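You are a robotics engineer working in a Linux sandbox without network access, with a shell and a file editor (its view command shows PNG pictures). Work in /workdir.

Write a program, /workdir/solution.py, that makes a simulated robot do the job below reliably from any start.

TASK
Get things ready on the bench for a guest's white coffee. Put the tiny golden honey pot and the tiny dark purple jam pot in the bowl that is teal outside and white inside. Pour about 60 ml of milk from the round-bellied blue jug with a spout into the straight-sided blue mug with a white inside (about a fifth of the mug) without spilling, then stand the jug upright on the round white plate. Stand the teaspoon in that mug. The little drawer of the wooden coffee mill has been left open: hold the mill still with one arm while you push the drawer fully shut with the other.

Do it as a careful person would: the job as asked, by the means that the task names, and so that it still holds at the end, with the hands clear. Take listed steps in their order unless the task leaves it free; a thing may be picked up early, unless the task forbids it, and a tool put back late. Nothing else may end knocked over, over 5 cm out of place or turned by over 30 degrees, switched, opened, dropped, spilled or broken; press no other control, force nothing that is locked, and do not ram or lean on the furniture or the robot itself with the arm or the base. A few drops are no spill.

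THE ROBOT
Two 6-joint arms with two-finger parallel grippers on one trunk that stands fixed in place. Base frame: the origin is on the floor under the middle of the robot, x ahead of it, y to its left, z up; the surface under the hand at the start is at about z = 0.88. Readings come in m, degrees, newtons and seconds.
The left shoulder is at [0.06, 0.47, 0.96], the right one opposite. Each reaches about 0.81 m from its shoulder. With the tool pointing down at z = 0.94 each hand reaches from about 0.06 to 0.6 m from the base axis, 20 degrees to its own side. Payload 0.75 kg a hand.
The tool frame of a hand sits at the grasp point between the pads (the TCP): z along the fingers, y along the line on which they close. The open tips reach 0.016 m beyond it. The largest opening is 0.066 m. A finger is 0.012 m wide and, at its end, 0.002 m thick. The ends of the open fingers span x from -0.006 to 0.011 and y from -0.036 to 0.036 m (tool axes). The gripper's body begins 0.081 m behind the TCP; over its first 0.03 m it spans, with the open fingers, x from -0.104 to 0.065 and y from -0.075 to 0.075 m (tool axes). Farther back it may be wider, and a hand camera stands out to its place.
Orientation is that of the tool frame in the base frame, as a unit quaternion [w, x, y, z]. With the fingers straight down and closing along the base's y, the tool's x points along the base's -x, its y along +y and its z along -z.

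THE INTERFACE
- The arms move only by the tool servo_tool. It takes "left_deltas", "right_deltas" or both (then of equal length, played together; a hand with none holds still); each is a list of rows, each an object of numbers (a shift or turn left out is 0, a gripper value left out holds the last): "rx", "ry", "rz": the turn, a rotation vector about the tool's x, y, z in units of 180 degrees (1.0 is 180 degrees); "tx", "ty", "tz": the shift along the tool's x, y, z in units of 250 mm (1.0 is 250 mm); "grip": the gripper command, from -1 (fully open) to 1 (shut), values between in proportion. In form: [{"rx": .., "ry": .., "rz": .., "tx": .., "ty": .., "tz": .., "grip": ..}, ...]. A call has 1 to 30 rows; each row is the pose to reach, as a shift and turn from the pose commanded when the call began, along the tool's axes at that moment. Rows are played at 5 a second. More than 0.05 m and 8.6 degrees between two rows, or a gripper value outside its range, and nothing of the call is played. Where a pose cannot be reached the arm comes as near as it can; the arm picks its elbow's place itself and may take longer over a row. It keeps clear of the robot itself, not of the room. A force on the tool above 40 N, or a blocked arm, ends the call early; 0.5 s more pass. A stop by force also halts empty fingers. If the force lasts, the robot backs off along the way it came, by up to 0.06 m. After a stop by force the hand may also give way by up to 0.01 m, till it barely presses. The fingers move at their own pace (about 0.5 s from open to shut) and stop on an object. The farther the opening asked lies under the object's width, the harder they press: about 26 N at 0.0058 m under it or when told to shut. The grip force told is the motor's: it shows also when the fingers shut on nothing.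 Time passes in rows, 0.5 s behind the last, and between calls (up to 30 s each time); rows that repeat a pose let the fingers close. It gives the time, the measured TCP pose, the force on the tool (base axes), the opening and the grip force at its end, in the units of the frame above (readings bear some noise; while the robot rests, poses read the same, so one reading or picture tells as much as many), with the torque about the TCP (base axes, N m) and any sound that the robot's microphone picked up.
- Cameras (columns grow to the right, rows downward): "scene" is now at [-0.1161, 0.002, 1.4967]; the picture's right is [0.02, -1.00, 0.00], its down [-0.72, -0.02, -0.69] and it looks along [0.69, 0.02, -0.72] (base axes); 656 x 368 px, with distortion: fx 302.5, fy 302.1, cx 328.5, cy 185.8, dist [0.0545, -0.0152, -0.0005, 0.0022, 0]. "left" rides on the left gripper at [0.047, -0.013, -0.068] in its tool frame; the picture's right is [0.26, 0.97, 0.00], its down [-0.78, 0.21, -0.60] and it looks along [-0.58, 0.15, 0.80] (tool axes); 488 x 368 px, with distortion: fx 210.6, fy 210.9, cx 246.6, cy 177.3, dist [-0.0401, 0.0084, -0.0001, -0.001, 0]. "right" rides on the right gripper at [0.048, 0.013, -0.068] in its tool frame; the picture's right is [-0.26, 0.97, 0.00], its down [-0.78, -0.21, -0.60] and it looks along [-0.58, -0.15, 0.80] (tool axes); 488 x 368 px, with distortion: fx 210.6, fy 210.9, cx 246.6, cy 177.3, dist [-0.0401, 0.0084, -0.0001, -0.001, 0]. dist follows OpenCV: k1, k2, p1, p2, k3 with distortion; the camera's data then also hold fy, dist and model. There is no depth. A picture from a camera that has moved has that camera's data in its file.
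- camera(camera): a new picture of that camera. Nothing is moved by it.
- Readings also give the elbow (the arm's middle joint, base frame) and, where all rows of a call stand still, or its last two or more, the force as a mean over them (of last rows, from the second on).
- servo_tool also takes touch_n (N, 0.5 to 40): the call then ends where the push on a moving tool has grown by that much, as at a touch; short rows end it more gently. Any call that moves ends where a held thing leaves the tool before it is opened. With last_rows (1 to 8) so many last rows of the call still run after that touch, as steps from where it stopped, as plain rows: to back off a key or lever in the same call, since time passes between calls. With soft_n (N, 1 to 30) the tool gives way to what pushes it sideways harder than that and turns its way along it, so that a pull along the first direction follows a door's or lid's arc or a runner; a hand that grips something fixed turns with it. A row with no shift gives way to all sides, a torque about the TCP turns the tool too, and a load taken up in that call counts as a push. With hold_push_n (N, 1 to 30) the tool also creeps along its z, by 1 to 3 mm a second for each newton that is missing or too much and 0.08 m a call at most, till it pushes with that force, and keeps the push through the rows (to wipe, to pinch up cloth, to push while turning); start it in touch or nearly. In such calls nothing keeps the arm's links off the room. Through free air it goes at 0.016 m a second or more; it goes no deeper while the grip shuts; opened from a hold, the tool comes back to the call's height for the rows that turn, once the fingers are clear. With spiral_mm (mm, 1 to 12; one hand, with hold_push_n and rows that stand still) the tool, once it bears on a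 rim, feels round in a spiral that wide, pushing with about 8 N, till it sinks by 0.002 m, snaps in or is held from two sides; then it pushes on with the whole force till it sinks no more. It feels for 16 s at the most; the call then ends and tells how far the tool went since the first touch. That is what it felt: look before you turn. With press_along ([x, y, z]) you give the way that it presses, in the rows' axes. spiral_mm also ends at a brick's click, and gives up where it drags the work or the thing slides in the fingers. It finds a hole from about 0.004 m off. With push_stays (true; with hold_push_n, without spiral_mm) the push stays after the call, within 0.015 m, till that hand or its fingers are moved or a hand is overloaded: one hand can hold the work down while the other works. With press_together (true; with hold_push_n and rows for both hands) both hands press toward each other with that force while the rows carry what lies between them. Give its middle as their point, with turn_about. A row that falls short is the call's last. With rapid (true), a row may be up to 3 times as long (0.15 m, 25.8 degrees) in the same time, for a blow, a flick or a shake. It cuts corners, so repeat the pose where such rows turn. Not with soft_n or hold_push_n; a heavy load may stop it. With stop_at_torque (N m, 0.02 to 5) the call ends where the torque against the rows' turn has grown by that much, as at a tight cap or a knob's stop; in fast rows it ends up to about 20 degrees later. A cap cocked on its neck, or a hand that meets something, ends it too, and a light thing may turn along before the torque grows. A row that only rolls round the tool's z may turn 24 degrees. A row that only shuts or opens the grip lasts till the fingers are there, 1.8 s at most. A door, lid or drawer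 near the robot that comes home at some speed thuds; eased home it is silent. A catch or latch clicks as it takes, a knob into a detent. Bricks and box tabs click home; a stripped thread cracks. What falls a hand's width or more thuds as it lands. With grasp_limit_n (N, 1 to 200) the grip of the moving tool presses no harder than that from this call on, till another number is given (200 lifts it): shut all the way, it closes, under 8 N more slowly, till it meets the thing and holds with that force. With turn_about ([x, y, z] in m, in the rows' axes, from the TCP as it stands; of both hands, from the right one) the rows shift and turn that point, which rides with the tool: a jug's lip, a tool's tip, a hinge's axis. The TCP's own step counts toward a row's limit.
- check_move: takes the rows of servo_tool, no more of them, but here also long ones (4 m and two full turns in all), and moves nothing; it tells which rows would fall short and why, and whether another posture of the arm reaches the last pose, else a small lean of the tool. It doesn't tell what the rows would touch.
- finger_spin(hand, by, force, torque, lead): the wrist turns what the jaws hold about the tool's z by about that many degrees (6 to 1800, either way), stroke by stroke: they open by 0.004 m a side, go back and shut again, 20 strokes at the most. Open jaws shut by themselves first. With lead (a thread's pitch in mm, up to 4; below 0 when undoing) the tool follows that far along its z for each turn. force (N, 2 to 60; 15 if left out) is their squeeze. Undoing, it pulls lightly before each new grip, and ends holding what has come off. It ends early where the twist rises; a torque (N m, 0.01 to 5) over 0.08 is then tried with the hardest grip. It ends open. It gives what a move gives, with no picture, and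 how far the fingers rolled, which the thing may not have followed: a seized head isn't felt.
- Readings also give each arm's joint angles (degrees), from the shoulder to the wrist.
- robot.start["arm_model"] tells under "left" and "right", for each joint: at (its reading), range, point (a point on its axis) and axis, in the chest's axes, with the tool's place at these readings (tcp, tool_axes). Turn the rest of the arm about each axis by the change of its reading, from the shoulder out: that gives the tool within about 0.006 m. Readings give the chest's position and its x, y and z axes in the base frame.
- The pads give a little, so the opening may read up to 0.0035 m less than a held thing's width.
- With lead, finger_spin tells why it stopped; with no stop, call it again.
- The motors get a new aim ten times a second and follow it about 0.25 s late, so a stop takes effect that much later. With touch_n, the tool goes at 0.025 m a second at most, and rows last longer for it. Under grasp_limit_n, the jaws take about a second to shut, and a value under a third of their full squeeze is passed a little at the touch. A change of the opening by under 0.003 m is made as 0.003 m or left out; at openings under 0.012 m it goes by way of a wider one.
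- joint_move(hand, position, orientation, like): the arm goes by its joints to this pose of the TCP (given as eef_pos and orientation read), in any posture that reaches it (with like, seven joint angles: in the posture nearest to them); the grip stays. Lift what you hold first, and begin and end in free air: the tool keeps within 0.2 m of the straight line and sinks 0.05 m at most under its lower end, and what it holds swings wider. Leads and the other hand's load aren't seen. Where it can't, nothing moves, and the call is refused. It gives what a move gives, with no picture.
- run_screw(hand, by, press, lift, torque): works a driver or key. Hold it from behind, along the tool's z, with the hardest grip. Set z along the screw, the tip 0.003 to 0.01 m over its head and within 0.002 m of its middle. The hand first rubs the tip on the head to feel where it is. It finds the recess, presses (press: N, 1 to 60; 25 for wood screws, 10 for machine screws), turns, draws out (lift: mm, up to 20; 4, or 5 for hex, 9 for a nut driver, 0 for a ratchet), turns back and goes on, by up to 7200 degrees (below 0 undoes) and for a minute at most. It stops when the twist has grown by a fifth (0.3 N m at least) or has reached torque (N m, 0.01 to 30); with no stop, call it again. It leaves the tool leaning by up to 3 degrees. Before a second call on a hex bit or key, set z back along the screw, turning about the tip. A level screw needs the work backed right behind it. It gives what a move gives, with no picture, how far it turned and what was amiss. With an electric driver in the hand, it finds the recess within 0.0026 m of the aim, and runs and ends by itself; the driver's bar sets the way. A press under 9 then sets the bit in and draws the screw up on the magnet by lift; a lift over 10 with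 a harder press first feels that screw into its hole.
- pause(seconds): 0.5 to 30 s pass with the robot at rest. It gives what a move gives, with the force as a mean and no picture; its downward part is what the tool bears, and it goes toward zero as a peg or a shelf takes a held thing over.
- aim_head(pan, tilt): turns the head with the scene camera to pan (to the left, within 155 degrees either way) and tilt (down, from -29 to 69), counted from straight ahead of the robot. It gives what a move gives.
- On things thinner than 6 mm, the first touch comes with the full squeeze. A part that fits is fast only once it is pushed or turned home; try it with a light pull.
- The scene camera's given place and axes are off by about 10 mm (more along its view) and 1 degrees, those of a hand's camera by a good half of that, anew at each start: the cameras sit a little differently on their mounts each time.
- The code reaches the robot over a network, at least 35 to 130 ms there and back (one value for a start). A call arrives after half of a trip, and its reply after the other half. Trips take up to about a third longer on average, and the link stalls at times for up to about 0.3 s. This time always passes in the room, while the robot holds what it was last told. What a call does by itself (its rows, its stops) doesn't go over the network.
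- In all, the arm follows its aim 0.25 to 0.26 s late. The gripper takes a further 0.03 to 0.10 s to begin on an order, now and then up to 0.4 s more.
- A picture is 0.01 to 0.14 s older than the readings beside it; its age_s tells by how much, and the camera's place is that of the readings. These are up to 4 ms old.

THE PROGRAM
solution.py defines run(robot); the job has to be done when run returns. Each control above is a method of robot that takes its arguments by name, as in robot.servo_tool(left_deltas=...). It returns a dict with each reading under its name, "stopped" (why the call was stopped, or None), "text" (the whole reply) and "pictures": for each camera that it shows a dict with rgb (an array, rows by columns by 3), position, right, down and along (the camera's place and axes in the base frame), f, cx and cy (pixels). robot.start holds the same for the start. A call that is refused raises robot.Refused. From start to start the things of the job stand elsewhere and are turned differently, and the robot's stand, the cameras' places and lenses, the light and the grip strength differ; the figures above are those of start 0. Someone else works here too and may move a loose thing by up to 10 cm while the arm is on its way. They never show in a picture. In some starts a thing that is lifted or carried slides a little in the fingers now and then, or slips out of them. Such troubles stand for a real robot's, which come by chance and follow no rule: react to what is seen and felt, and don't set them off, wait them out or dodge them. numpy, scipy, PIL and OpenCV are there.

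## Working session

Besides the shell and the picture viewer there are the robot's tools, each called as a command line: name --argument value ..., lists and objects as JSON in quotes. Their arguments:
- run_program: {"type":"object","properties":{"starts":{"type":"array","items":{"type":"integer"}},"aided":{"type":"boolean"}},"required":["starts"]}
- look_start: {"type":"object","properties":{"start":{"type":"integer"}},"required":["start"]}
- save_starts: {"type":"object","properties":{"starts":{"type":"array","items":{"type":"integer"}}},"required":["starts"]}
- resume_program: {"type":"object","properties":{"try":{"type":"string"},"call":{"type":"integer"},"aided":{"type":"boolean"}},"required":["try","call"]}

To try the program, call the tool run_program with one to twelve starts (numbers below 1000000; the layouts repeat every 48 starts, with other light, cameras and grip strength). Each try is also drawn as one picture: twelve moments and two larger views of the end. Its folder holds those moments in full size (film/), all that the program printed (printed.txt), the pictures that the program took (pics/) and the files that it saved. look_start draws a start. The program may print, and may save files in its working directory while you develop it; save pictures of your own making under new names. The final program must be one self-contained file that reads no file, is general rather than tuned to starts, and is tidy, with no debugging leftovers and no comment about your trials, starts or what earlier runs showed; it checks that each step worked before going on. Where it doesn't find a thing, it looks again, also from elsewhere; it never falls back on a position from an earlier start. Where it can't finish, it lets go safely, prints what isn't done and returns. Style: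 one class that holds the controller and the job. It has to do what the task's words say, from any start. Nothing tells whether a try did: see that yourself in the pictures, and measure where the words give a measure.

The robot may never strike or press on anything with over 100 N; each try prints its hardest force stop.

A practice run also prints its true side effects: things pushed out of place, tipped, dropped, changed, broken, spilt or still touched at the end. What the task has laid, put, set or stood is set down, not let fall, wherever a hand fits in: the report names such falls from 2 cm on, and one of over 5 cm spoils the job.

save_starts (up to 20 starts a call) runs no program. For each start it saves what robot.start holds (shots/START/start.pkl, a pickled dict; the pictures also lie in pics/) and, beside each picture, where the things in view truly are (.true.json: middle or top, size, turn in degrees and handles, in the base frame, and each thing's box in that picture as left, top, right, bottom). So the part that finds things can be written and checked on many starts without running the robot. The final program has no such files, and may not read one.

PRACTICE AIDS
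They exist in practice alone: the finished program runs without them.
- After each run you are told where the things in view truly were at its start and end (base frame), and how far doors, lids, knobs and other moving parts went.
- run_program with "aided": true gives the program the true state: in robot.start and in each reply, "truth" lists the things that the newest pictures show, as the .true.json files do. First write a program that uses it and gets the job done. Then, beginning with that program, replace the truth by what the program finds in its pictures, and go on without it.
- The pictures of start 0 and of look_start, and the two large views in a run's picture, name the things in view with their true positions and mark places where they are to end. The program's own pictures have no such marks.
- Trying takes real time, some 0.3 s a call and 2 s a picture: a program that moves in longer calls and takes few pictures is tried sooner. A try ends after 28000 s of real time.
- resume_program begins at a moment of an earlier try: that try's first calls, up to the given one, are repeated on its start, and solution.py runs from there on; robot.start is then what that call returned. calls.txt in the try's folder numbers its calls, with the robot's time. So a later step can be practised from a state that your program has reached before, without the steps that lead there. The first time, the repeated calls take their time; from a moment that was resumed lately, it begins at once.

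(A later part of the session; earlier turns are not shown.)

```bash
cd /workdir/dev; cat src/c_vision.py
```

```text
    # ------------------------------------------------------------------ pictures

    def colour_maps(self, camera, rgb):
        """How much each pixel is of each colour, judged against the colour of the bench."""
        logs = np.log(cv2.GaussianBlur(rgb.astype(np.float32), (0, 0), 0.7) + 4)
        tone = np.dstack([logs[..., 0] - logs[..., 1], logs[..., 2] - logs[..., 1], logs[..., 1]])
        bench = self.bench_colour.get(camera, np.array([0.33, -0.54, 4.7]))
        some = tone[::4, ::4].reshape(-1, 3)
        for window in (1,) if camera in self.bench_colour else (2, 1.5, 1):
            alike = (np.abs(some - bench) < (0.07 * window, 0.13 * window, 0.7)).all(1)
            if alike.mean() > 0.05:
                bench = np.median(some[alike], 0)
        self.bench_colour.setdefault(camera, bench)
        red, blue, light = cv2.split(tone - bench.astype(np.float32))
        maps = {"blue": ramp(blue - np.clip(-1.6 * red, 0, 0.55), 0.08, 0.22) * ramp(red, 0.2, 0.08),
                "teal": ramp(red, -0.33, -0.45) * ramp(blue, 0.75, 0.6) * ramp(blue, 0, 0.15),
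                "gold": ramp(blue + 0.7 * np.maximum(red, 0), -0.12, -0.32) * ramp(red, -0.3, -0.15)}
        maps["white"] = (ramp(blue, 0.16, 0.3) * ramp(red, -0.05, -0.15) * ramp(light, -1.0, -0.6)
                         * (1 - maps["blue"]) * (1 - maps["teal"]))
        maps["wood"] = ramp(red, 0.1, 0.2) * (1 - maps["gold"])
        maps["purple"] = maps["wood"] * ramp(blue, -0.25, 0) * ramp(light, -0.6, -0.9)
        maps["dark"] = ramp(light, -0.6, -1.1) * ramp(red, 0.3, 0.15) * ramp(blue, 0.85, 0.7)
        maps["bench"] = ramp(np.abs(red + 0.5 * blue), 0.14, 0.07) * ramp(np.abs(blue - 0.05), 0.33, 0.2)
        small = cv2.medianBlur(np.ascontiguousarray(rgb[::2, ::2]), 11 if camera == "scene" else 41)
        odd = logs - np.log(cv2.resize(small, rgb.shape[1::-1]).astype(np.float32) + 4)
        odd = np.hypot(2.5 * np.maximum(odd[..., 2] - odd[..., 0], 0), np.maximum(np.abs(odd[..., 1]) - 0.2, 0))
        maps["steel"] = np.maximum(ramp(odd, 0.2, 0.55), 1 - maps["bench"])
        return maps

    def view(self, camera, picture=None):
        """Take a picture and prepare it for fitting."""
        if picture is None:
            picture = self.robot.camera(camera=camera)["pictures"][camera]
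        given = np.eye(4)
        given[:3] = np.array([picture[key] for key in ("right", "down", "along", "position")]).T
        given[:3, :3] = Rotation.from_matrix(given[:3, :3]).as_matrix()
        if camera in HANDS:
            q = self.joints(camera)
            given = np.linalg.inv(self.read_tool(camera, q)) @ given
            travel = min(1.0, np.abs(q - self.last_view.get(camera, q)).max() / (20 * DEG) + 0.2)
            self.loosen(camera + " base", 0.7 * travel, 0.1 * travel)
            self.last_view[camera] = q
        rgb = picture["rgb"]
        view = Record(camera=camera, given=given, lens=picture, size=rgb.shape[:2],
                      maps=self.colour_maps(camera, rgb),
                      shade=np.sqrt(cv2.GaussianBlur(rgb.astype(np.float32), (0, 0), 0.6) + 2) / 4)
        self.aim(view)
        self.calibrate(view)
        return view

    def camera_pose(self, view):
        pose = view.given @ nudge(self.state[self.slot[view.camera]])
        return self.tool(view.camera) @ pose if view.camera in HANDS else pose

    def aim(self, view):
        """Bring a view's camera pose up to date with the calibration."""
        view.pose = self.camera_pose(view)
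        view.back = np.linalg.inv(view.pose)

    @staticmethod
    def project(view, points):
        x, y, z = moved(view.back, points).T
        x, y = x / np.maximum(z, 0.01), y / np.maximum(z, 0.01)
        lens = view.lens
        k1, k2, p1, p2 = lens.get("dist", np.zeros(4))[:4]
        square = np.minimum(x * x + y * y, 3)
        gain = 1 + k1 * square + k2 * square ** 2 + 2 * (p1 * y + p2 * x)
        return np.c_[lens["cx"] + lens["f"] * (x * gain + p2 * square),
                     lens["cy"] + lens.get("fy", lens["f"]) * (y * gain + p1 * square)]

    @staticmethod
    def sample(image, pixels):
        pixels = pixels.astype(np.float32)
        return cv2.remap(image, pixels[..., 0], pixels[..., 1], cv2.INTER_LINEAR)

    def hulls(self, view, name, pose, pieces=None):
        """The picture outlines of a thing's convex pieces."""
        result = []
        for colour, points in self.things[name].pieces if pieces is None else pieces:
            points = moved(pose, points)
            if colour != "any" and moved(view.back, points)[:, 2].min() < 0.012:
                colour = "any"
            pixels = self.project(view, points)
            corners = cv2.convexHull(pixels.astype(np.float32), returnPoints=False)[:, 0]
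            pixels = pixels[corners]
            if (pixels.max(0) > 0).all() and (pixels.min(0) < view.size[::-1]).all():
                if moved(view.back, points)[:, 2].max() > 0.02:
                    result.append(Record(name=name, colour=colour, points=points[corners], pixels=pixels))
        return result

    def finger_hulls(self, view, side):
        """The outlines of a finger in its own hand's camera: the tip, and the rest as a screen."""
        tip = [[-2.3, 0, 16], [7.5, 0, 16], [7.5, 1, 16], [-2.3, 1, 16]]
        middle = [[-8.3, 0, -15], [10, 0, -15], [14.4, 12.7, -15], [-8, 12.7, -15]]
        root = [[-18, -1, -55], [16, -1, -55], [27, 32, -55], [-18, 32, -55]]
        pieces = [(colour, (np.array(points) * MM + (0, self.width(view.camera) / 2, 0)) * (1, side, 1))
                  for colour, points in (("dark", tip + middle), ("any", middle + root))]
        return self.hulls(view, "fingers", self.tool(view.camera), pieces)

    @staticmethod
    def paint(hulls, size, origin=0.0, scale=1.0):
        labels = np.full(size, -1, np.int16)
        for i, hull in enumerate(hulls):
            cv2.fillConvexPoly(labels, np.int32((hull.pixels - origin) * scale * 8), i, shift=3)
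        return labels

    def screen(self, view, fingers=True):
        """The pixels that the robot's own parts may hide."""
        hidden = np.zeros(view.size, np.uint8)
        for hand in HANDS:
            if hand != view.camera:
                centres, radii = self.arm_balls(hand, self.joints(hand), self.width(hand))
                depths = moved(view.back, centres)[:, 2]
                for pixel, depth, radius in zip(self.project(view, centres), depths, radii):
                    if depth > 0.04:
                        cv2.circle(hidden, tuple(map(int, pixel)), int(view.lens["f"] * (1.15 * radius + 0.003) / depth), 1, -1)
            elif fingers:
                own = self.paint(self.finger_hulls(view, 1) + self.finger_hulls(view, -1), view.size)
                hidden |= cv2.dilate(np.uint8(own >= 0), np.ones((9, 9)))
        return hidden > 0

    def range_to(self, view, name, pose):
        """A thing's distance from the camera, for the order of drawing; flat things go first."""
        if name == "drawer":
            pose = pose @ shift(y=-0.05)
        far = np.linalg.norm(pose[:2, 3] - view.pose[:2, 3])
        under = {"plate": 1.0, "bowl": 0.06, "spoon": 0.05}.get(name, 0.0)
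        return -1.0 if self.things[name].holder in HANDS else far + under

    def scenery(self, view, names):
        """The outlines of these things from far to near, each with its range."""
        hulls = []
        for name in names:
            pose = self.pose(name)
            for hull in self.hulls(view, name, pose):
                hull.range = self.range_to(view, name, pose)
                hulls.append(hull)
        return sorted(hulls, key=lambda hull: -hull.range)

    def ranges(self, view, names):
        """For each pixel, the range of the nearest of these things."""
        hulls = self.scenery(view, names)
        return np.array([hull.range for hull in hulls] + [9.0], np.float32)[self.paint(hulls, view.size)]

    def match(self, view, hulls, reach, hidden):
        """Slide outlines over the picture to where they fit best.

        Gives the step in pixels, a score up to 1, the share in sight and the pixels explained.
        """
        coloured = [hull for hull in hulls if hull.colour != "any"]
        nothing = Record(step=np.zeros(2), score=0.0, share=0.0, explained=0.0)
        if not coloured:
            return nothing
        pixels = np.concatenate([hull.pixels for hull in coloured])
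        low, high = np.maximum(pixels.min(0), -150), np.minimum(pixels.max(0), np.add(view.size[::-1], 150))
        area = min(np.prod(high - low), 2 * sum(cv2.contourArea(np.float32(hull.pixels)) for hull in coloured))
        scale = min(1.0, 36 / np.sqrt(area + 1))
        origin, size, pad = low - 5 / scale, np.int32((high - low) * scale + 11), int(np.ceil(reach * scale))
        colours = np.array([hull.colour for hull in hulls] + ["none"])[self.paint(hulls, size[::-1], origin, scale)]
        body = (colours != "none") & (colours != "any")
        if not body.any():
            return nothing
        window = np.c_[np.eye(2) * scale, pad - origin * scale]

        def cut(image):
            return cv2.warpAffine(image, window, tuple(size + 2 * pad))

        def total(image, mask):
            return cv2.matchTemplate(image, np.float32(mask), cv2.TM_CCORR)

        clear = cut(np.uint8(~hidden)).astype(np.float32)
        score, weights, explained = 0.0, 0.0, 0.0
        for colour in np.unique(colours[body]):
            inside = colours == colour
            around = (cv2.dilate(np.uint8(inside), np.ones((7, 7))) > 0) & ~inside & (colours != "any")
            amount = cut(view.maps[colour]) * clear
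            found, visible = total(amount, inside), total(clear, inside)
            stray = (total(amount, around) + 0.03 * around.sum()) / (total(clear, around) + 0.06 * around.sum() + 1e-3)
            weight = inside.sum() ** 0.25
            score += weight * (found / (visible + 0.05 * inside.sum()) - stray)
            weights += weight
            explained += 2.5 * found - visible
        best = np.unravel_index(np.argmax(score), score.shape)
        return Record(step=(np.array(best[::-1]) - pad) / scale, score=1.1 * score[best] / weights,
                      share=total(clear, body)[best] / body.sum(), explained=explained[best] / scale ** 2)

    def outline(self, view, hulls, hidden):
        """Points along the visible colour borders: hull, place in the room, pixel and normal."""
        labels = self.paint(hulls, view.size)
        colours = np.unique([hull.colour for hull in hulls] + ["none"], return_inverse=True)[1]
        rows = [np.zeros((0, 8))]
        for i, hull in enumerate(hulls):
            if hull.colour == "any":
                continue
            sides = np.roll(hull.pixels, -1, 0) - hull.pixels
            lengths = np.hypot(*sides.T) + 1e-9
            marks = np.r_[0, np.cumsum(lengths)]
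            along = np.arange(1.5, marks[-1], 3.0)
            side = np.searchsorted(marks, along) - 1
            share = ((along - marks[side]) / lengths[side])[:, None]
            pixels = hull.pixels[side] + sides[side] * share
            normals = sides[side][:, ::-1] * (1, -1) / lengths[side, None]
            points = hull.points[side] * (1 - share) + np.roll(hull.points, -1, 0)[side] * share
            found = np.c_[np.full(len(side), i), points, pixels, normals]
            found = found[((pixels > 4) & (pixels < np.add(view.size[::-1], -5))).all(1)]
            inner, outer = (tuple(np.int32(found[:, 4:6] + found[:, 6:] * step + 0.5).T[::-1]) for step in (-1, 1.6))
            rows.append(found[(colours[labels[inner]] == colours[i]) & (colours[labels[outer]] != colours[i])
                              & (labels[outer] < i) & ~hidden[outer]])
        rows = np.concatenate(rows)
        return rows[:, 0].astype(int), rows[:, 1:4], rows[:, 4:6], rows[:, 6:]

    def edges(self, view, colours, pixels, normals, reach):
        """Along each normal, the nearby edge where the colour ends, and the trust in it."""
        steps = np.arange(-reach - 3, reach + 3.1, 0.5)
        lines = pixels[:, None] + normals[:, None] * steps[:, None]
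        shade = sum(self.sample(view.shade, lines + side * normals[:, None, ::-1] * (1, -1)) for side in (-1, 0, 1)) / 3
        slope = np.linalg.norm(shade[:, 8:-4] - shade[:, 4:-8], axis=2)
        amount = np.zeros(lines.shape[:2])
        for colour in np.unique(colours):
            amount[colours == colour] = self.sample(view.maps[colour], lines[colours == colour])
        sums = np.cumsum(amount, 1)
        drop = (sums[:, 5:-7] - sums[:, :-12] - sums[:, 12:] + sums[:, 7:-5]) / 5
        steps, rows = steps[6:-6], np.arange(len(pixels))
        merit = np.minimum(slope, 1.5) * np.clip(drop + 0.15, 0, 0.7) * np.exp(-0.8 * (steps / reach) ** 2)
        best = np.clip(merit.argmax(1), 1, len(steps) - 2)
        for _ in range(2):
            best = np.clip(best + np.argmax([slope[rows, best + k] for k in (-1, 0, 1)], 0) - 1, 1, len(steps) - 2)
        before, peak, after = (slope[rows, best + k] for k in (-1, 0, 1))
        offset = steps[best] + 0.25 * np.clip((before - after) / np.minimum(before - 2 * peak + after, -1e-6), -1, 1)
        return pixels + normals * offset[:, None], ramp(peak, 0.15, 0.5) * ramp(drop[rows, best], 0.02, 0.35)

    def slopes(self, view, names, points, normals):
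        """How far points of things move along their picture normals with each entry of the state."""
        here = self.project(view, points)
        push = np.stack([((self.project(view, points + step * 1e-5) - here) * normals).sum(1) for step in np.eye(3)], 1) / 1e-5
        push = np.c_[push, np.cross(points, push)]
        result = -push @ self.sensitivity(lambda: self.camera_pose(view), self.blocks_of(view.camera))
        for name in np.unique(names):
            if name == "fingers":
                own = self.sensitivity(lambda: self.tool(view.camera), self.blocks_of(view.camera))
            else:
                own = self.sensitivity(lambda: self.pose(name), self.blocks_of(name))
            result[names == name] += push[names == name] @ own
        return result

    def correct(self, view, prior, slopes, misses, weights, tolerance):
        """Robust Kalman step from the prior state; gives the new covariance and what is still missed."""
        misses = misses + slopes @ (self.state - prior)
        step = self.state - prior
        for width in (4, 2, 1.3, 1, 1):
            trust = weights / (1 + ((misses - slopes @ step) / (tolerance * width)) ** 2)
            gain = np.eye(len(prior)) + self.covariance @ (slopes.T @ (slopes * trust[:, None]))
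            step = np.linalg.solve(gain, self.covariance @ (slopes.T @ (trust * misses)))
        self.state = prior + step
        self.aim(view)
        return np.linalg.solve(gain, self.covariance), misses - slopes @ step

    def spot(self, view, names):
        """Match things near where they are expected: their marks in the picture, and those that are gone."""
        hidden = self.screen(view, fingers="fingers" not in names)
        ranges = self.ranges(view, self.known())
        marks, gone = [], []
        for name in names:
            if name == "fingers":
                groups = [(self.finger_hulls(view, side), hidden) for side in (1, -1)]
            else:
                hulls = self.scenery(view, ["mill", "drawer"] if name == "mill" else [name])
                groups = [(hulls, hidden | (ranges < min(hull.range for hull in hulls) - 1e-4))] if hulls else []
            for hulls, covered in groups:
                if not hulls:
                    continue
                point = np.mean([hull.points.mean(0) for hull in hulls[:1 if name == "fingers" else None]], 0)
                slopes = self.slopes(view, np.array([name] * 2), np.array([point] * 2), np.eye(2))
                reach = np.clip(3 * np.sqrt(np.diag(slopes @ self.covariance @ slopes.T).max()) + 3, 5, 50)
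                fit = self.match(view, hulls, reach, covered)
                if fit.share > 0.3 and fit.score > 0.38:
                    size = np.ptp(np.concatenate([hull.pixels for hull in hulls]), axis=0).min()
                    marks.append(Record(name=name, slopes=slopes, step=fit.step,
                                        spread=(1.5 + 0.03 * min(size, 150)) / fit.share))
                elif fit.share > 0.6 and fit.score < 0.25:
                    gone.append(name)
                self.debug("spot", view, name, fit.step.round(), round(fit.score, 2), round(fit.share, 2), round(reach))
        return marks, gone

    def register(self, view, names=None):
        """Fit the expected things to a view and update the state; notes which were seen or are gone."""
        if names is None:
            names = [name for name in self.known() if self.things[name].holder in (None,) + HANDS]
        prior = self.state.copy()
        self.aim(view)
        marks, view.gone = self.spot(view, names)
        view.seen = {}
        if not marks:
            return view
        spread = np.repeat([mark.spread for mark in marks], 2)
        self.correct(view, prior, np.concatenate([mark.slopes for mark in marks]),
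                     np.concatenate([mark.step for mark in marks]), spread ** -2, 2 * spread)
        spotted = [mark.name for mark in marks]
        spotted += ["drawer"] * ("mill" in spotted)
        hidden = self.screen(view, fingers="fingers" not in names)
        covariance = None
        for reach in (8, 4, 3):
            if "fingers" in names:
                hulls = self.finger_hulls(view, 1) + self.finger_hulls(view, -1)
            else:
                hulls = self.scenery(view, [name for name in self.known() if name not in view.gone])
            for hull in hulls:
                hull.colour = hull.colour if hull.name in spotted else "any"
            index, points, pixels, normals = self.outline(view, hulls, hidden)
            if len(index) < 8:
                break
            owners, colours = (np.array([getattr(hull, key) for hull in hulls])[index] for key in ("name", "colour"))
            found, trust = self.edges(view, colours, pixels, normals, reach)
            noise = np.hypot(0.4, 0.4 * MM * view.lens["f"] / moved(view.back, points)[:, 2])
            _, group, counts = np.unique(owners, return_inverse=True, return_counts=True)
            weights = trust * np.minimum(0.5, 14 / counts[group]) / noise ** 2
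            covariance, left = self.correct(view, prior, self.slopes(view, owners, points, normals),
                                            ((found - self.project(view, points)) * normals).sum(1),
                                            weights, noise * (0.5 + reach / 4))
            fits = (trust > 0.2) & (np.abs(left) < 2 * noise + 0.5)
            view.seen = {str(name): fits[owners == name].mean() for name in np.unique(owners)
                         if fits[owners == name].sum() >= 6}
        if covariance is None:
            self.state = prior
        else:
            self.covariance = (covariance + covariance.T) / 2
        self.debug("register", view)
        return view

    def calibrate(self, view):
        """Find where a hand's camera sits from its open fingers, unless that is known or they fit badly."""
        if view.camera in self.uncalibrated and self.width(view.camera) > 0.9 * OPEN:
            state, covariance = self.state.copy(), self.covariance.copy()
            if self.register(view, ["fingers"]).seen.get("fingers", 0) > 0.75:
                self.uncalibrated.remove(view.camera)
            else:
                self.state, self.covariance = state, covariance
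                self.aim(view)

    def others(self, name):
        return [other for other in self.known() if name not in (other, self.things[other].holder)]

    def misleading(self, view, name):
        """The pixels that tell nothing about a thing: the robot's, and those of things that look alike."""
        self.aim(view)
        alike = [other for other in self.others(name) if name == "spoon" or {name, other} == {"jug", "mug"}]
        return self.screen(view) | (cv2.dilate(np.uint8(self.ranges(view, alike) < 9), np.ones((5, 5))) > 0)

    def trial(self, views, name):
        """A function that matches a standing thing to the views at a place and heading, and tells how it fits."""
        thing = self.things[name]
        pieces = [piece for piece in thing.pieces if piece[0] != "any" or name != "mill"]
        if name == "mill":
            drawer = self.own_pose("drawer") if "drawer" in self.known() else shift(y=-0.06)
            pieces = [("wood", moved(drawer, self.things["drawer"].pieces[0][1]))] + pieces
        covers = [(self.misleading(view, name), self.ranges(view, self.others(name))) for view in views]

        def attempt(place, angle, reach):
            pose = shift(place[0], place[1], BENCH) @ turn("z", angle)
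            corners = moved(shift(place[0], place[1], BENCH + thing.blob[1] * MM), np.eye(3) * (MM, MM, 0))
            sums = np.array([0, 0, 0, 0, 1e-6])
            for view, (hidden, ranges) in zip(views, covers):
                here = self.project(view, corners)
                per_metre = (here[:2] - here[2]).T / MM
                size = np.linalg.norm(per_metre) / 1.4 + 1
                fit = self.match(view, self.hulls(view, name, pose, pieces), min(reach * size, 60),
                                 hidden | (ranges < self.range_to(view, name, pose)))
                step = np.clip(np.linalg.lstsq(per_metre, fit.step, rcond=None)[0], -2 * reach, 2 * reach)
                weight = fit.share ** 2 * min(size / 400, 1.5)
                sums += weight * np.r_[step, fit.score, 0, 1]
                sums[3] += fit.explained / (size * thing.blob[2] * MM) ** 2
            score = sums[2] / (sums[4] + 0.15)
            return Record(place=place[:2] + sums[:2] / sums[4], angle=angle, score=score, explained=sums[3],
                          merit=sums[2] if name == "spoon" else score + 0.3 * sums[3])

        return attempt

    def stand(self, name, place, angle, doubt_mm=20):
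        """Take a thing to be standing on the bench about there."""
        drawer = self.own_pose("drawer") if "drawer" in self.known() else shift(y=-0.06)
        self.assume(name, shift(place[0], place[1], BENCH) @ turn("z", angle), (doubt_mm, doubt_mm, 0.2),
                    (0.05, 0.05, 12 if self.things[name].turns > 1 else 0))
        if name == "mill":
            self.assume("drawer", drawer, (0, 8, 0), 0, holder="mill")

    def blobs(self, views, name):
        """The likeliest places on the bench for a thing, by patches of its colour in the views."""
        colour, height, radius = self.things[name].blob
        xs, ys = np.arange(0.14, 0.72, 0.005), np.arange(-0.6, 0.62, 0.005)
        places = np.c_[grid(xs, ys).T, np.full(len(xs) * len(ys), BENCH + height * MM)]
        strength, weights = 0.0, 0.3
        for view in views:
            clear = np.float32(~self.misleading(view, name))
            pixels = self.project(view, places).reshape(len(xs), len(ys), 2)
            amount, bench = (self.sample(view.maps[key] * clear, pixels) for key in (colour, "bench"))
            patch = cv2.GaussianBlur(amount, (0, 0), radius / 9) - cv2.GaussianBlur(amount, (0, 0), radius / 4)
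            strength += patch * (cv2.GaussianBlur(bench, (0, 0), 7) ** 2 if radius < 30 else 1)
            weights += cv2.GaussianBlur(self.sample(clear, pixels), (0, 0), 2)
        strength /= weights
        peaks = ((strength >= cv2.dilate(strength, np.ones((7, 7)))) & (strength > 0.003)).ravel()
        places = places[peaks][np.argsort(-strength.ravel()[peaks])]
        return places[self.distance(places * (1, 1, 0) + (0, 0, BENCH + 0.012), self.others(name), clutter=False) > 0.008]

    def search(self, views, name):
        """Look for a thing standing anywhere on the bench; tells whether it was found."""
        thing, attempt, fits = self.things[name], self.trial(views, name), []
        for place in self.blobs(views, name)[:12 if thing.turns == 1 else 5]:
            angles = np.arange(0, thing.turns, 2) * 2 * np.pi / thing.turns
            fit = max((attempt(place, angle, 0.008 + 0.4 * thing.blob[2] * MM) for angle in angles), key=lambda f: f.merit)
            angles = fit.angle + np.arange(-3, 4) * np.pi / thing.turns if thing.turns > 1 else angles
            fits.append(max((attempt(fit.place, angle, 0.006) for angle in angles), key=lambda f: f.merit))
            self.debug("candidate", name, round(fits[-1].score, 2), round(fits[-1].merit, 2), fits[-1].place.round(3), round(fits[-1].angle / DEG))
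        best = max(fits, key=lambda f: f.score, default=None)
        if best is None or best.score < thing.sure:
            return False
        self.stand(name, best.place, best.angle)
        return True

    def orient(self, views, name):
        """Try all headings of a fitted thing on the views, and fit it anew if another is better."""
        pose, attempt = self.pose(name), self.trial(views, name)
        angles = heading_of(pose) + np.arange(36) * 10 * DEG
        merits = np.array([attempt(pose[:2, 3], angle, 0).explained for angle in angles])
        self.debug("orient", name, round(angles[0] / DEG), (merits - merits[0]).round(2))
        if merits.max() > merits[0] + 0.05:
            self.stand(name, pose[:2, 3], angles[merits.argmax()], 6)
            for view in views:
                self.register(view, [name])

    def locate(self, views):
        """Find whatever is unknown or has moved, in a view of the head and views of the hands."""
        for name in self.register(views[0]).gone:
            self.things[name].pose = None
        lost = [name for name, thing in self.things.items() if thing.pose is None and thing.blob]
        large = [name for name in lost if self.things[name].blob[2] > 30]
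        found = [name for name in large if self.search(views[:1], name) or self.search(views, name)]
        self.register(views[0], found)
        for view in views[1:]:
            self.register(view)
        for name in found:
            if self.things[name].turns > 1:
                self.orient(views, name)
        found = [name for name in lost if name not in large and self.search(views, name)]
        for view in views:
            self.register(view, found)
```

```bash
cd /workdir/dev; cat src/d_motion.py src/e_handling.py src/f_job.py
```

```text
    # ------------------------------------------------------------------ clearance

    def arm_balls(self, hand, q, width):
        """Centres and radii of balls that cover an arm; the fingers' come first."""
        base = self.base(hand)
        elbow, tool = self.links(base, q + self.state[self.slot[hand + " joints"]])
        finger = FINGER_BALLS + (0, width / 2, 0, 0)
        balls = np.r_[finger, finger * (1, -1, 1, 1), HAND_BALLS]
        along = np.arange(6)[:, None] / 6
        upper = base[:3, 3] + (elbow[..., None, :3, 3] - base[:3, 3]) * along[2:]
        centres = np.concatenate([moved(tool, balls[:, :3]), moved(elbow, along * (0, 0, FOREARM)), upper], -2)
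        return centres, np.r_[balls[:, 3], np.array([60, 50, 40, 32, 32, 38, 35, 35, 40, 55]) * MM]

    def distance(self, points, names, clutter=True):
        """Distance from points to the named things and to the clutter on the bench."""
        result = np.full(points.shape[:-1], 1.0, np.float32)
        points = points.astype(np.float32)
        if clutter and self.clutter is not None:
            cells = np.clip(np.int32((points[..., :2] - self.clutter.origin) / self.clutter.cell + 0.5),
                            0, np.array(self.clutter.gap.shape) - 1)
            gap = self.clutter.gap[cells[..., 0], cells[..., 1]]
            result = np.hypot(gap, np.maximum(points[..., 2] - BENCH - self.clutter.height, 0))
        for name in names:
            pose = self.pose(name).astype(np.float32)
            local = (points - pose[:3, 3]) @ pose[:3, :3]
            close = np.abs(local).max(-1) < (0.32 if name == "mill" else 0.19)
            x, y, z = local[close].T
            for cx, cy, hx, hy, rounding, low, high, wall in self.things[name].solids.astype(np.float32):
                side = np.hypot(np.maximum(np.abs(x - cx) - hx, 0), np.maximum(np.abs(y - cy) - hy, 0)) - rounding
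                side = np.maximum(side, -side - wall) if wall else side
                rise = np.maximum(low - z, z - high)
                gap = np.hypot(np.maximum(side, 0), np.maximum(rise, 0)) + np.minimum(np.maximum(side, rise), 0)
                result[close] = np.minimum(result[close], gap)
        return result

    def map_clutter(self, view):
        """Mark the parts of the bench on which something other than the things of the job lies."""
        cell, origin = 0.005, np.array([0.1, -0.8])
        xs, ys = origin[0] + cell * np.arange(150), origin[1] + cell * np.arange(320)
        places = np.c_[grid(xs, ys).T, np.full(len(xs) * len(ys), BENCH + 0.02)]
        pixels = self.project(view, places).reshape(len(xs), len(ys), 2)
        explained = cv2.dilate(np.uint8(self.ranges(view, self.known()) < 9), np.ones((9, 9))) > 0
        odd = self.sample(np.float32((view.maps["bench"] < 0.3) & ~explained & ~self.screen(view)), pixels) > 0.5
        odd[xs < min(self.pose(name)[0, 3] for name in self.known())] = False
        odd = cv2.morphologyEx(np.uint8(odd), cv2.MORPH_OPEN, np.ones((4, 4)))
        self.clutter = Record(origin=origin, cell=cell, height=0.055,
                              gap=cv2.distanceTransform(1 - odd, cv2.DIST_L2, 5) * cell - 0.002)
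        self.debug("clutter")

    def clearance(self, hand, poses, opening, load=None, near=()):
        """The smallest gap round an arm at each tool pose; a joint near its stop counts as a small gap.

        load is a held thing's name with its pose in the tool frame. The fingers and the load may
        touch what is named in near, which may include "bench".
        """
        q = self.solve(hand, poses)
        reached = ~np.isnan(q[..., 0])
        result, q = np.full(reached.shape, -1.0), q[reached]
        if not len(q):
            return result
        centres, radii = self.arm_balls(hand, q, opening)
        count = 2 * len(FINGER_BALLS)
        if load is not None:
            balls = self.things[load[0]].balls
            centres = np.concatenate([moved((poses @ load[1])[reached], balls[:, :3]), centres], -2)
            radii, count = np.r_[balls[:, 3], radii], count + len(balls)
        names = [name for name in self.known()
                 if self.things[name].holder not in HANDS and (load is None or name != load[0])]
        gaps = np.c_[self.distance(centres[:, :count], [name for name in names if name not in near]),
                     self.distance(centres[:, count:], names)]
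        above = centres[..., 2] - BENCH
        above[:, :count] += "bench" in near
        gaps = np.minimum(gaps, above) - radii
        other = HANDS[hand == "left"]
        for centre, radius in zip(*self.arm_balls(other, self.joints(other), self.width(other))):
            if np.linalg.norm(centres[:, -12] - centre, axis=-1).min() < 0.45:
                gaps = np.minimum(gaps, np.linalg.norm(centres - centre, axis=-1) - radii - radius - 0.008)
        stops = np.minimum(q - JOINT_LOW, JOINT_HIGH - q) * (0.1, 0.1, 0.06, 0.1, 0.14, 0.1)
        result[reached] = np.minimum(gaps.min(-1), stops.min(-1))
        return result

    def load(self, hand):
        name = self.held(hand)
        return name and (name, self.own_pose(name))

    # ------------------------------------------------------------------ moving

    @staticmethod
    def line(start, goal, step=0.01):
        """Tool poses along the straight way, without its start."""
        length, angle = apart(start, goal)
        count = int(max(length, 0.16 * angle) / step) + 1
        shares = np.arange(1, count + 1)[:, None] / count
        poses = shift(*(start[:3, 3] + shares * (goal - start)[:3, 3]).T)
        swing = Rotation.from_matrix(goal[:3, :3] @ start[:3, :3].T).as_rotvec()
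        poses[:, :3, :3] = Rotation.from_rotvec(shares * swing).as_matrix() @ start[:3, :3]
        return poses

    def route(self, hand, goal, upright=False):
        """A free way of the tool to a pose; with upright the tool turns about the vertical only."""
        start, load = self.tool(hand), self.load(hand)
        opening = max(self.width(hand), self.opening[hand])
        ends = np.array([start, goal])
        end_gaps = self.clearance(hand, ends, opening, load)

        def passable(poses, margin):
            away = np.linalg.norm(poses[:, None, :3, 3] - ends[:, :3, 3], axis=-1)
            needed = np.minimum((end_gaps - 0.003 + 0.2 * away).min(1), margin)
            return self.clearance(hand, poses, opening, load) > np.maximum(needed, -0.03)

        def smooth(poses):
            return np.abs(np.diff(self.solve(hand, poses), axis=0)).max() < 25 * DEG

        nodes = np.array([start, goal, shift(z=0.06) @ start, shift(z=0.06) @ goal])
        for margin, count, scatter in ((0.025, 60, 1.0), (0.018, 160, 1.6), (0.008, 300, 2.5)):
            straight = self.line(start, goal, 0.003)
            extra = straight[self.random.integers(len(straight), size=count)]
            swings = self.random.normal(size=(count, 3)) * scatter * ((0, 0, 0.5) if upright else (0.25, 0.25, 0.5))
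            extra[:, :3, :3] = Rotation.from_rotvec(swings).as_matrix() @ extra[:, :3, :3]
            extra[:, :3, 3] += self.random.normal(size=(count, 3)) * scatter * 0.05 + (0, 0, 0.04 * scatter)
            nodes = np.concatenate([nodes, extra[passable(extra, margin) & (extra[:, 0, 3] > 0.16)]])
            lengths, angles = apart(nodes[:, None], nodes[None])
            q = self.solve(hand, nodes)
            strokes = np.nan_to_num(np.abs(q[:, None] - q).max(-1), nan=9.0)
            costs = np.maximum(lengths, 0.3 * angles) + 0.05 * strokes + 0.02
            costs[(strokes > 150 * DEG) | (angles > 170 * DEG)] = np.inf
            cleared = {}
            for _ in range(120):
                totals, before = dijkstra(costs, indices=1, return_predecessors=True)
                if np.isinf(totals[0]):
                    break
                path, node = [], 0
                while node != 1:
                    edge = (node, before[node])
                    if edge not in cleared:
                        poses = self.line(*nodes[list(edge)])
                        if not (smooth(np.r_[nodes[node][None], poses]) and passable(poses, margin).all()):
                            costs[edge] = costs[edge[::-1]] = np.inf
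                            break
                        cleared[edge] = poses
                    path.append(cleared[edge])
                    node = edge[1]
                else:
                    return np.concatenate(path)
        raise Trouble(f"the {hand} arm has no free way")

    def lag(self, hand, q, rising):
        """How far from their command friction and weight leave the joints, by the way they last turned."""
        elbow, tool = self.links(np.eye(4), q)
        lever = np.hypot(*(tool @ shift(z=-0.12))[:2, 3]) + 0.6 * np.hypot(*elbow[:2, 3])
        usual = np.where(rising, (-0.22, 0.15, 0, -0.22, -0.22, -0.22), (0.22, 0.5 + 3.5 * lever, 0.8, 0.22, 0.22, 0.22))
        return usual * DEG + np.where(rising, *self.trim[hand])

    def place_joints(self, hand, q):
        """Go to joint angles by the robot's own joint move, which also sets the command anew."""
        pose = self.read_tool(hand, q)
        self.now = self.robot.joint_move(
            hand=hand, position=pose[:3, 3].tolist(),
            orientation=np.roll(Rotation.from_matrix(pose[:3, :3]).as_quat(), 1).tolist(),
            like=np.insert(q * SENSE[hand] / DEG, 2, 0).tolist())
        self.command[hand] = q

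    def play(self, hand, commands, **options):
        """Send joint commands as rows of tool poses."""
        for part in np.array_split(commands, (len(commands) + 29) // 30):
            steps = np.linalg.inv(self.read_tool(hand, self.command[hand])) @ self.read_tool(hand, part)
            values = np.c_[steps[:, :3, 3] / 0.25, Rotation.from_matrix(steps[:, :3, :3]).as_rotvec() / np.pi,
                           np.full(len(part), 1 - 2 * self.opening[hand] / OPEN)]
            rows = [dict(zip(("tx", "ty", "tz", "rx", "ry", "rz", "grip"), row)) for row in values.tolist()]
            self.now = self.robot.servo_tool(**{hand + "_deltas": rows}, **options)
            self.command[hand], stopped = part[-1], self.now["stopped"]
            if stopped:
                q = self.joints(hand)
                self.command[hand] = q - self.lag(hand, q, self.rising[hand])
                self.place_joints(hand, self.command[hand])
                raise Trouble(f"the {hand} arm was stopped: {stopped}")

    def follow(self, hand, path, pace=1.0, free=True):
        """Move along true tool poses, leading each joint by its lag; in free air the lag is learned."""
        wanted = self.solve(hand, path)
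        if np.isnan(wanted).any():
            raise Trouble(f"the {hand} arm does not reach")
        commands, rising, anchor = [self.command[hand]], self.rising[hand], self.joints(hand)
        for q in wanted:
            moving = np.abs(q - anchor) > 0.1 * DEG
            rising, anchor = np.where(moving, q > anchor, rising), np.where(moving, q, anchor)
            commands.append(q - self.lag(hand, q, rising))
        commands = np.array(commands)
        given, true = self.read_tool(hand, commands), np.r_[self.tool(hand)[None], path]
        efforts = [np.abs(np.diff(commands, axis=0)).max(1) / (13 * DEG)]
        for poses, share in ((given, 1.0), (true, pace)):
            lengths, angles = apart(poses[1:], poses[:-1])
            efforts += [lengths / (0.045 * share), angles / (7.8 * DEG * share)]
        efforts = np.r_[0, np.cumsum(np.max(efforts, 0) + 1e-6)]
        marks = np.linspace(0, efforts[-1], int(efforts[-1]) + 2)[1:]
        if len(marks) > 3:
            marks = np.r_[0.4 * marks[0], marks[:-1], 0.3 * marks[-2] + 0.7 * marks[-1], marks[-1]]
        self.rising[hand] = rising
        self.play(hand, np.array([np.interp(marks, efforts, joint) for joint in commands.T]).T)
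        if free:
            misses = np.clip(self.joints(hand) - wanted[-1], -1.5 * DEG, 1.5 * DEG)
            self.trim[hand] = np.clip(self.trim[hand] + [misses * rising, misses * ~rising], -3.5 * DEG, 3.5 * DEG)

    def settle(self, hand, goal, tolerance):
        """Take out what is left between the tool and its goal."""
        for _ in range(3):
            length, angle = apart(self.tool(hand), goal)
            if max(length, 0.08 * angle) < tolerance:
                break
            self.follow(hand, goal[None])
        self.debug("settle", hand, ((self.tool(hand) - goal)[:3, 3] / MM).round(1), (self.trim[hand] / DEG).round(1).tolist())

    def reach(self, hand, goal, pace=0.4, tolerance=0.0015):
        """Move straight to a tool pose."""
        self.follow(hand, self.line(self.tool(hand), goal, 0.004), pace)
        self.settle(hand, goal, tolerance)

    def travel(self, hand, goal, tolerance=0.008):
        """Move to a tool pose by a free way; the jug stays upright and goes gently."""
        load = self.held(hand)
        self.follow(hand, self.route(hand, goal, upright=load == "jug"), {None: 1.0, "jug": 0.5}.get(load, 0.75))
        self.settle(hand, goal, tolerance)

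    def grip(self, hand, opening):
        self.opening[hand] = opening
        self.play(hand, self.command[hand][None])

    @staticmethod
    def lookout(hand, closer=0.0):
        """Where a hand waits: out of the head's sight, with its camera on the middle of the bench."""
        side = 1 if hand == "left" else -1
        return shift(0.27, (0.36 - closer) * side, BENCH + 0.29) @ pointing((150 * closer - 62) * DEG * side, 18 * DEG)

    def park(self, hand, closer=0.0):
        self.opening[hand] = OPEN
        if apart(self.tool(hand), self.lookout(hand, closer))[0] > 0.05:
            self.travel(hand, self.lookout(hand, closer), 0.05)

    # ------------------------------------------------------------------ finding, picking and placing

    def survey(self, *needed):
        """Bring the things' places up to date; look again, from elsewhere, for needed ones that are missing."""
        if set(needed) <= set(self.known()) and not self.doubted and not self.register(self.view("scene")).gone:
            return
        free = [hand for hand in HANDS if self.held(hand) is None]
        for pan, tilt, closer in ((0, 46, 0.0), (20, 50, 0.12), (-20, 50, 0.2)):
            for hand in free:
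                self.park(hand, closer)
            if np.abs(np.subtract(self.now["head pan, tilt"], (pan, tilt))).max() > 1:
                self.now = self.robot.aim_head(pan=pan, tilt=tilt)
            for name in self.doubted:
                self.things[name].pose = None
            self.doubted.clear()
            views = [self.view(camera) for camera in ["scene"] + free]
            self.locate(views)
            if self.known():
                self.map_clutter(views[0])
            self.debug("places")
            missing = [name for name in needed if name not in self.known()]
            if not missing:
                return
        raise Trouble("cannot find the " + " and the ".join(missing))

    def look(self, hand, name, doubt_mm=2.0):
        """Fit a hand's near view to the thing that it goes for, and to its load."""
        self.loosen(name, (doubt_mm, doubt_mm, 0), (0, 0, doubt_mm / 3 * (self.things[name].turns > 1)))
        if self.held(hand):
            self.loosen(self.held(hand), 1.5, 1.5)
        view = self.register(self.view(hand))
        if name in view.gone or view.seen.get(name, 1) < 0.4:
            self.doubted.add(name)
            raise Trouble(f"the {name} is not where it was")
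        return view

    def grasp_gaps(self, hand, name, grasps, opening, back=0.07):
        """The clearance of grasps, given in a thing's frame, on the way in."""
        poses = self.pose(name) @ grasps
        gaps = self.clearance(hand, poses, opening, near=(name, "bench"))
        for offset in (shift(z=-back / 2), shift(z=-back)):
            good = gaps > 0
            gaps[good] = np.minimum(gaps[good], self.clearance(hand, poses[good] @ offset, opening, near=(name, "bench")))
        return gaps

    def load_gaps(self, hand, name, grasps, stations, opening, near):
        """The least clearance of each grasp (first axis) over stations (last axis) of the thing that it holds."""
        grasps = grasps.reshape((len(grasps),) + (1,) * (stations.ndim - 3) + (4, 4))
        gaps = np.ones(np.broadcast_shapes(grasps.shape[:-2], stations.shape[:-3]))
        owns = np.broadcast_to(np.linalg.inv(grasps), gaps.shape + (4, 4))
        for station in np.moveaxis(stations, -3, 0):
            good = gaps > 0
            gaps[good] = np.minimum(gaps[good], self.clearance(hand, (station @ grasps)[good], opening, (name, owns[good]), near))
        return gaps

    def effort(self, hand, poses):
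        """A small cost, in metres of clearance, for the way to tool poses."""
        strokes = np.abs(self.solve(hand, poses) - self.joints(hand))
        return 0.002 * np.nan_to_num(strokes.max(-1), nan=9.0)

    def pick(self, hand, name, grasp, opening, backs, widths):
        """Go in to a grasp by sight, from these stand-offs, and close; the grip must end within the widths."""
        self.opening[hand] = opening
        self.travel(hand, self.pose(name) @ grasp @ shift(z=-backs[0]))
        doubt = 8.0
        for back in backs[1:]:
            self.look(hand, name, doubt)
            goal = self.pose(name) @ grasp @ shift(z=-back)
            aside = np.linalg.inv(self.tool(hand)) @ goal
            if np.hypot(*aside[:2, 3]) > 0.004:
                self.reach(hand, goal @ shift(z=-aside[2, 3]), tolerance=0.002)
            self.reach(hand, goal)
            doubt = 1.5
        self.look(hand, name, doubt)
        self.settle(hand, self.pose(name) @ grasp, 0.002)
        self.grip(hand, 0.0)
        self.debug("note", "gripped", name, self.width(hand), self.now[hand + "_gripper_force"])
        if not widths[0] < self.width(hand) < widths[1]:
            self.grip(hand, opening)
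            self.doubted.add(name)
            raise Trouble(f"the {name} is not between the fingers")
        self.assume(name, np.linalg.inv(self.tool(hand)) @ self.pose(name), (1, 2, 1), 1.5, holder=hand)

    def lift(self, hand, height):
        self.follow(hand, self.line(self.tool(hand), shift(z=height) @ self.tool(hand), 0.004), 0.3)

    def tool_for(self, name, pose):
        """The tool pose that puts a held thing at a pose."""
        return pose @ np.linalg.inv(self.own_pose(name))

    def let_go(self, hand, opening, holder=None, back=0.07):
        """Open the fingers round a thing that stands, and draw them back."""
        name = self.held(hand)
        pose = self.pose(name)
        self.grip(hand, opening)
        self.assume(name, pose if holder is None else np.linalg.inv(self.pose(holder)) @ pose, (3, 3, 1), (1, 1, 3), holder)
        self.follow(hand, self.line(self.tool(hand), self.tool(hand) @ shift(z=-back), 0.004), 0.4)

    # ------------------------------------------------------------------ the job

    def jug_grasps(self):
        """Grasps round the jug's neck that keep the fingers off its spout and handle."""
        heading, lean, roll = grid(np.r_[-45:46:15, 135:226:15] * DEG, np.r_[0:61:15] * DEG, (0, np.pi))
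        grasps = shift(z=0.084) @ pointing(heading, lean, roll) @ shift(*-PAD)
        return grasps, 0.004 * np.abs(np.sin(heading)) + 0.003 * lean

    def pouring(self, azimuth, tilt):
        """The jug's pose at a tilt, with its handle toward an azimuth and its lip over the mug."""
        tilts = np.array([0, 28, 45, 60, 80]) * DEG
        back, above = (np.interp(tilt, tilts, row) * MM for row in ((62, 15, 15, 15, 15), (55, 44, 30, 25, 24)))
        return (shift(*self.pose("mug")[:3, 3]) @ turn("z", azimuth) @ shift(back, 0, MUG_RIM + above)
                @ turn("y", -np.asarray(tilt)) @ shift(*-JUG_LIP))

    def pour_gaps(self, grasps):
        azimuths = np.arange(36) * 10 * DEG
        stations = self.pouring(azimuths[:, None], np.array([72, 0, 25, 50]) * DEG)
        return azimuths, self.load_gaps("right", "jug", grasps, stations, 0.058, ())

    def sighting(self, hand, point, distance, steepest, away):
        """A pose from which a hand's camera looks down on a point."""
        heading, lean, roll = grid(np.arange(24) * 15 * DEG, np.r_[0:61:10] * DEG, np.arange(8) * 45 * DEG)
        ray = np.array([-0.35, 0, 0.937])
        poses = shift(*point) @ pointing(heading, lean, roll) @ shift(*-(CAMERA_MOUNT[hand] + distance * ray))
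        sight = poses[:, :3, :3] @ ray
        steepness = np.arccos(np.clip(-sight[:, 2], -1, 1))
        merits = (np.minimum(self.clearance(hand, poses, OPEN), 0.03) - 0.2 * np.abs(steepness - steepest)
                  - self.effort(hand, poses) + 0.02 * sight[:, :2] @ away)
        return poses[merits.argmax()]
```

```bash
cd /workdir/dev; cat x_pour.py dbg.py build.py fake.py t_jug.py m.py
```

```text
def run(robot):
    LOG[0] = open("log.txt", "w")
    robot = Spy(robot); self = CoffeeJob(robot)
    for h in HANDS: self.view(h, robot.start["pictures"][h])
    for h in HANDS: self.place_joints(h, self.solve(h, self.lookout(h)))
    self.survey("jug", "mug", "plate")
    grasps, costs = self.jug_grasps()
    gaps = self.grasp_gaps("right", "jug", grasps, OPEN)
    ok = gaps > 0.003
    az, pg = self.pour_gaps(grasps[ok])
    merit = np.minimum(np.minimum(gaps[ok], pg.max(1)), 0.012) - costs[ok]
    g = grasps[ok][merit.argmax()]
    say("grasp", ok.sum(), merit.max(), g.round(2))
    for k in range(3):
        self.pick("right", "jug", g, OPEN, (0.07, 0.04, 0.0), (0.05, 0.065))
        was = self.pose("jug")
        try:
            self.lift("right", 0.04)
            self.look("right", "jug"); say(self.own_pose("jug").round(3)); break
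        except Trouble as t:
            say("TROUBLE", t); self.grip("right", OPEN); self.stand("jug", was[:2, 3], heading_of(was), 8); self.doubted.clear()
    az, pg = self.pour_gaps(np.linalg.inv(self.own_pose("jug"))[None]); a = az[pg[0].argmax()]
    say("azimuth", a / DEG, pg.round(3))
    self.travel("right", self.tool_for("jug", self.pouring(a, 0.0)))
    self.travel("left", self.sighting("left", self.pose("mug")[:3, 3] + (0, 0, 0.06), 0.2, 33 * DEG, np.array([np.cos(a), np.sin(a)])))
    self.look("left", "mug", 3)
    last = 0; rec = []
    for t in (28, 40, 44, 48, 52, 56, 60, 64, 68, 30):
        path = self.tool_for("jug", self.pouring(a, np.linspace(last, t, int(abs(t - last)) + 1)[1:] * DEG))
        self.follow("right", path, 0.35); self.settle("right", path[-1], 0.002); last = t
        self.now = robot.pause(seconds=1.5)
        self.loosen("jug", 1.5, 1.5)
        vs = [self.register(self.view(h)) for h in HANDS]
        say("TILT", t, np.arccos(self.pose("jug")[2, 2]) / DEG, self.width("right"), self.own_pose("jug")[:3].round(3).tolist())
        rec.append((t, [(v.lens, v.pose) for v in vs], self.pose("mug"), self.pose("jug")))
        pickle.dump(rec, open("rec.pkl", "wb"))


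import time, pickle
np.set_printoptions(suppress=True, linewidth=200)
VERBOSE = {"register", "note", "places", "settle", "clutter"}
LOG = [None]
def say(*a):
    if LOG[0] is None: print(*a)
    else: print(*a, file=LOG[0], flush=True)
SAVE = [True, 0]
def _overlay(self, view):
    im = cv2.resize(np.ascontiguousarray(view.lens["rgb"][:, :, ::-1]), None, fx=2, fy=2, interpolation=cv2.INTER_CUBIC)
    hulls = self.scenery(view, self.known())
    if view.camera in HANDS: hulls += self.finger_hulls(view, 1) + self.finger_hulls(view, -1)
    idx, pts, px, n = self.outline(view, hulls, self.screen(view, False))
    for i, p in zip(idx, px):
        im[int(p[1] * 2 + .5):int(p[1] * 2 + 2), int(p[0] * 2 + .5):int(p[0] * 2 + 2)] = (0, 255, 0) if hulls[i].name in view.seen or hulls[i].name == "fingers" else (0, 0, 255)
    return im
def _debug(self, kind, *a):
    if kind not in VERBOSE: return
    if kind == "register":
        view = a[0]; SAVE[1] += 1
        say(f"  [{SAVE[1]}] t={self.now['time']} cpu={time.process_time():.0f} {view.camera}", " ".join(f"{k}:{v:.2f}" for k, v in view.seen.items()), "GONE" if view.gone else "", *view.gone)
        if SAVE[0]: cv2.imwrite(f"ov_{SAVE[1]:03d}_{view.camera}.jpg", _overlay(self, view))
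    elif kind == "note": say(f" t={self.now['time']}", *a)
    elif kind == "places": say("  places", *[f"{n}={(self.pose(n)[:2,3]*1e3).round()}/{heading_of(self.pose(n))/DEG:.0f}" for n in self.known()])
    elif kind == "clutter":
        if SAVE[0]: cv2.imwrite("clutter.png", np.uint8(np.clip(self.clutter.gap * 3000, 0, 255))[::-1, ::-1])
    else: say("   ", kind, *[x.camera if isinstance(x, Record) else x for x in a])
CoffeeJob.debug = _debug

class Spy:
    def __init__(s, robot): s.rb = robot; s.start = robot.start; s.Refused = robot.Refused; s.n = 0; s.rec = []
    def __getattr__(s, name):
        def call(**k):
            r = getattr(s.rb, name)(**k); s.n += 1; s.rec.append((name, k, r if name != "camera" else dict(r, pictures={c: {a: b for a, b in p.items() if a != "rgb"} for c, p in r["pictures"].items()})))
            if name != "camera":
                h = k.get("hand") or ("left" if "left_deltas" in k else "right")
                odd = [l for l in r["text"].splitlines() if not l.startswith(("time", "left_", "right_", "chest", "head pan"))]
                say(f"      #{s.n} {name[:5]} {h[0]} n={len(k.get(h + '_deltas', []))} t={r['time']} p={r[h + '_eef_pos']} w={r[h + '_width']} g={r[h + '_gripper_force']} F={r[h + '_ft_force']}", r["stopped"] or "", *odd)
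            return r
        return call
import sys,glob,re
# build.py [experiment.py|final] -> solution.py ; always writes dev/sol.py (importable, with debug)
src=''.join(open(f).read() for f in sorted(glob.glob('/workdir/dev/src/*.py')))
dbg=open('/workdir/dev/dbg.py').read()
open('/workdir/dev/sol.py','w').write(src+dbg)
if len(sys.argv)>1:
    if sys.argv[1]=='final': out=''.join(l for l in src.splitlines(True) if not l.strip().startswith('self.debug('))
    else: out=src+dbg+(open(sys.argv[1]).read() if sys.argv[1]!='debug' else '')
    open('/workdir/solution.py','w').write(out); compile(out,'solution.py','exec')
# kinematic stand-in for the robot: checks planning on true layouts, no pictures
from t_find import *
class Fake:
    class Refused(Exception): pass
    def __init__(s,i):
        s.start=load(i); s.r=dict(s.start); s.t=0; s.calls=0; s.cmd={}; s.J=None; s.rows=0
    def setq(s,h,q): s.r=dict(s.r); s.r[h+'_joint angles']=np.insert(q*SENSE[h]/DEG,2,0).tolist(); s.r['stopped']=None; s.r['time']=round(s.t,1); s.calls+=1; return s.r
    def joint_move(s,hand,position,orientation,like):
        q=np.delete(like,2)*DEG*SENSE[hand]; s.cmd[hand]=s.J.read_tool(hand,q); s.t+=2; return s.setq(hand,q)
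    def servo_tool(s,**k):
        h='left' if 'left_deltas' in k else 'right'; rows=k[h+'_deltas']; assert 1<=len(rows)<=30
        P=np.array([np.eye(4)]+[nudge(np.r_[np.array([r['tx'],r['ty'],r['tz']])*.25,np.array([r['rx'],r['ry'],r['rz']])*np.pi]) for r in rows])
        l,a=apart(P[1:],P[:-1]); assert l.max()<.05 and a.max()<8.6*DEG,(l.max(),a.max()/DEG)
        s.cmd[h]=s.cmd[h]@P[-1]; s.t+=.6+.2*len(rows); w=.033*(1-rows[-1]['grip'])
        if w<.001:
            d={n:np.linalg.norm(s.J.pose(n)[:3,3]+s.J.pose(n)[:3,:3]@o-s.J.tool(h)[:3,3]) for n,o in dict(jug=(0,0,.084),honey=(0,0,.026),jam=(0,0,.026),spoon=(-.085,0,.01),mill=(0,0,.16)).items()}
            n=min(d,key=d.get); w=dict(jug=.058,honey=.04,jam=.04,spoon=.006,mill=.003)[n] if d[n]<(.07 if n=='mill' else .03) else 0
        s.r[h+'_width']=w
        q=s.J.command[h] if 0 else None
        return s.setq(h,s.last(h))
    def pause(s,seconds): s.t+=seconds; return s.r
    def aim_head(s,pan,tilt): s.r=dict(s.r); s.r['head pan, tilt']=[pan,tilt]; return s.r
def make(i):
    R=Fake(i); J=CoffeeJob(R); R.J=J; T=truth(i)
    J.locate([J.view(c,R.start['pictures'][c]) for c in ('scene',)]) if 0 else None
    for n in NAMES: J.assume(n,truepose(n,T),0,0)
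    J.assume('drawer',shift(y=-.06),0,0,'mill')
    play=J.play
    def play2(h,c,**k): R.last=lambda h:c[-1]; play(h,c,**k)
    J.play=play2; J.lag=lambda h,q,r:np.zeros(6)
    J.survey=lambda *a:None; J.look=lambda *a,**k:Record(seen={},gone=[])
    for h in HANDS: J.place_joints(h,J.solve(h,J.lookout(h)))
    return J,R
from fake import *
for i in range(48):
    J,R=make(i); t0=time.time()
    grasps,costs=J.jug_grasps(); gaps=J.grasp_gaps('right','jug',grasps,OPEN); ok=gaps>.003
    gl=J.grasp_gaps('left','jug',grasps,OPEN)
    out=f"{i} jug {J.pose('jug')[:2,3].round(2)} {heading_of(J.pose('jug'))/DEG:.0f} R {ok.sum()} {gaps.max()*1e3:.0f} L {(gl>.003).sum()} {gl.max()*1e3:.0f}"
    if ok.any():
        az,pg=J.pour_gaps(grasps[ok]); m=np.minimum(np.minimum(gaps[ok],pg.max(1)),.012); k=(m-costs[ok]).argmax(); g=grasps[ok][k]
        out+=f" pour {(m>.003).sum()} best {m[k]*1e3:.0f} head {np.arctan2(g[1,2],g[0,2])/DEG:.0f} lean {np.arccos(-g[2,2])/DEG:.0f} camup {g[2,0]>0} az {az[pg[k].argmax()]/DEG:.0f} naz {(pg[k]>.005).sum()}"
    print(out,round(time.time()-t0,1))
import sys,cv2,numpy as np
# usage: m.py out cols scale files...
out,cols,sc=sys.argv[1],int(sys.argv[2]),float(sys.argv[3])
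ims=[]
for f in sys.argv[4:]:
    im=cv2.imread(f); im=cv2.resize(im,None,fx=sc,fy=sc,interpolation=cv2.INTER_CUBIC if sc>1 else cv2.INTER_AREA)
    cv2.putText(im,f.split('/')[-1][:-4],(4,14),0,0.5,(0,255,255),1); ims.append(im)
H=max(i.shape[0] for i in ims);W=max(i.shape[1] for i in ims)
ims=[np.pad(i,((0,H-i.shape[0]),(0,W-i.shape[1]),(0,0))) for i in ims]
while len(ims)%cols: ims.append(np.zeros_like(ims[0]))
cv2.imwrite(out,np.vstack([np.hstack(ims[r:r+cols]) for r in range(0,len(ims),cols)]))
```

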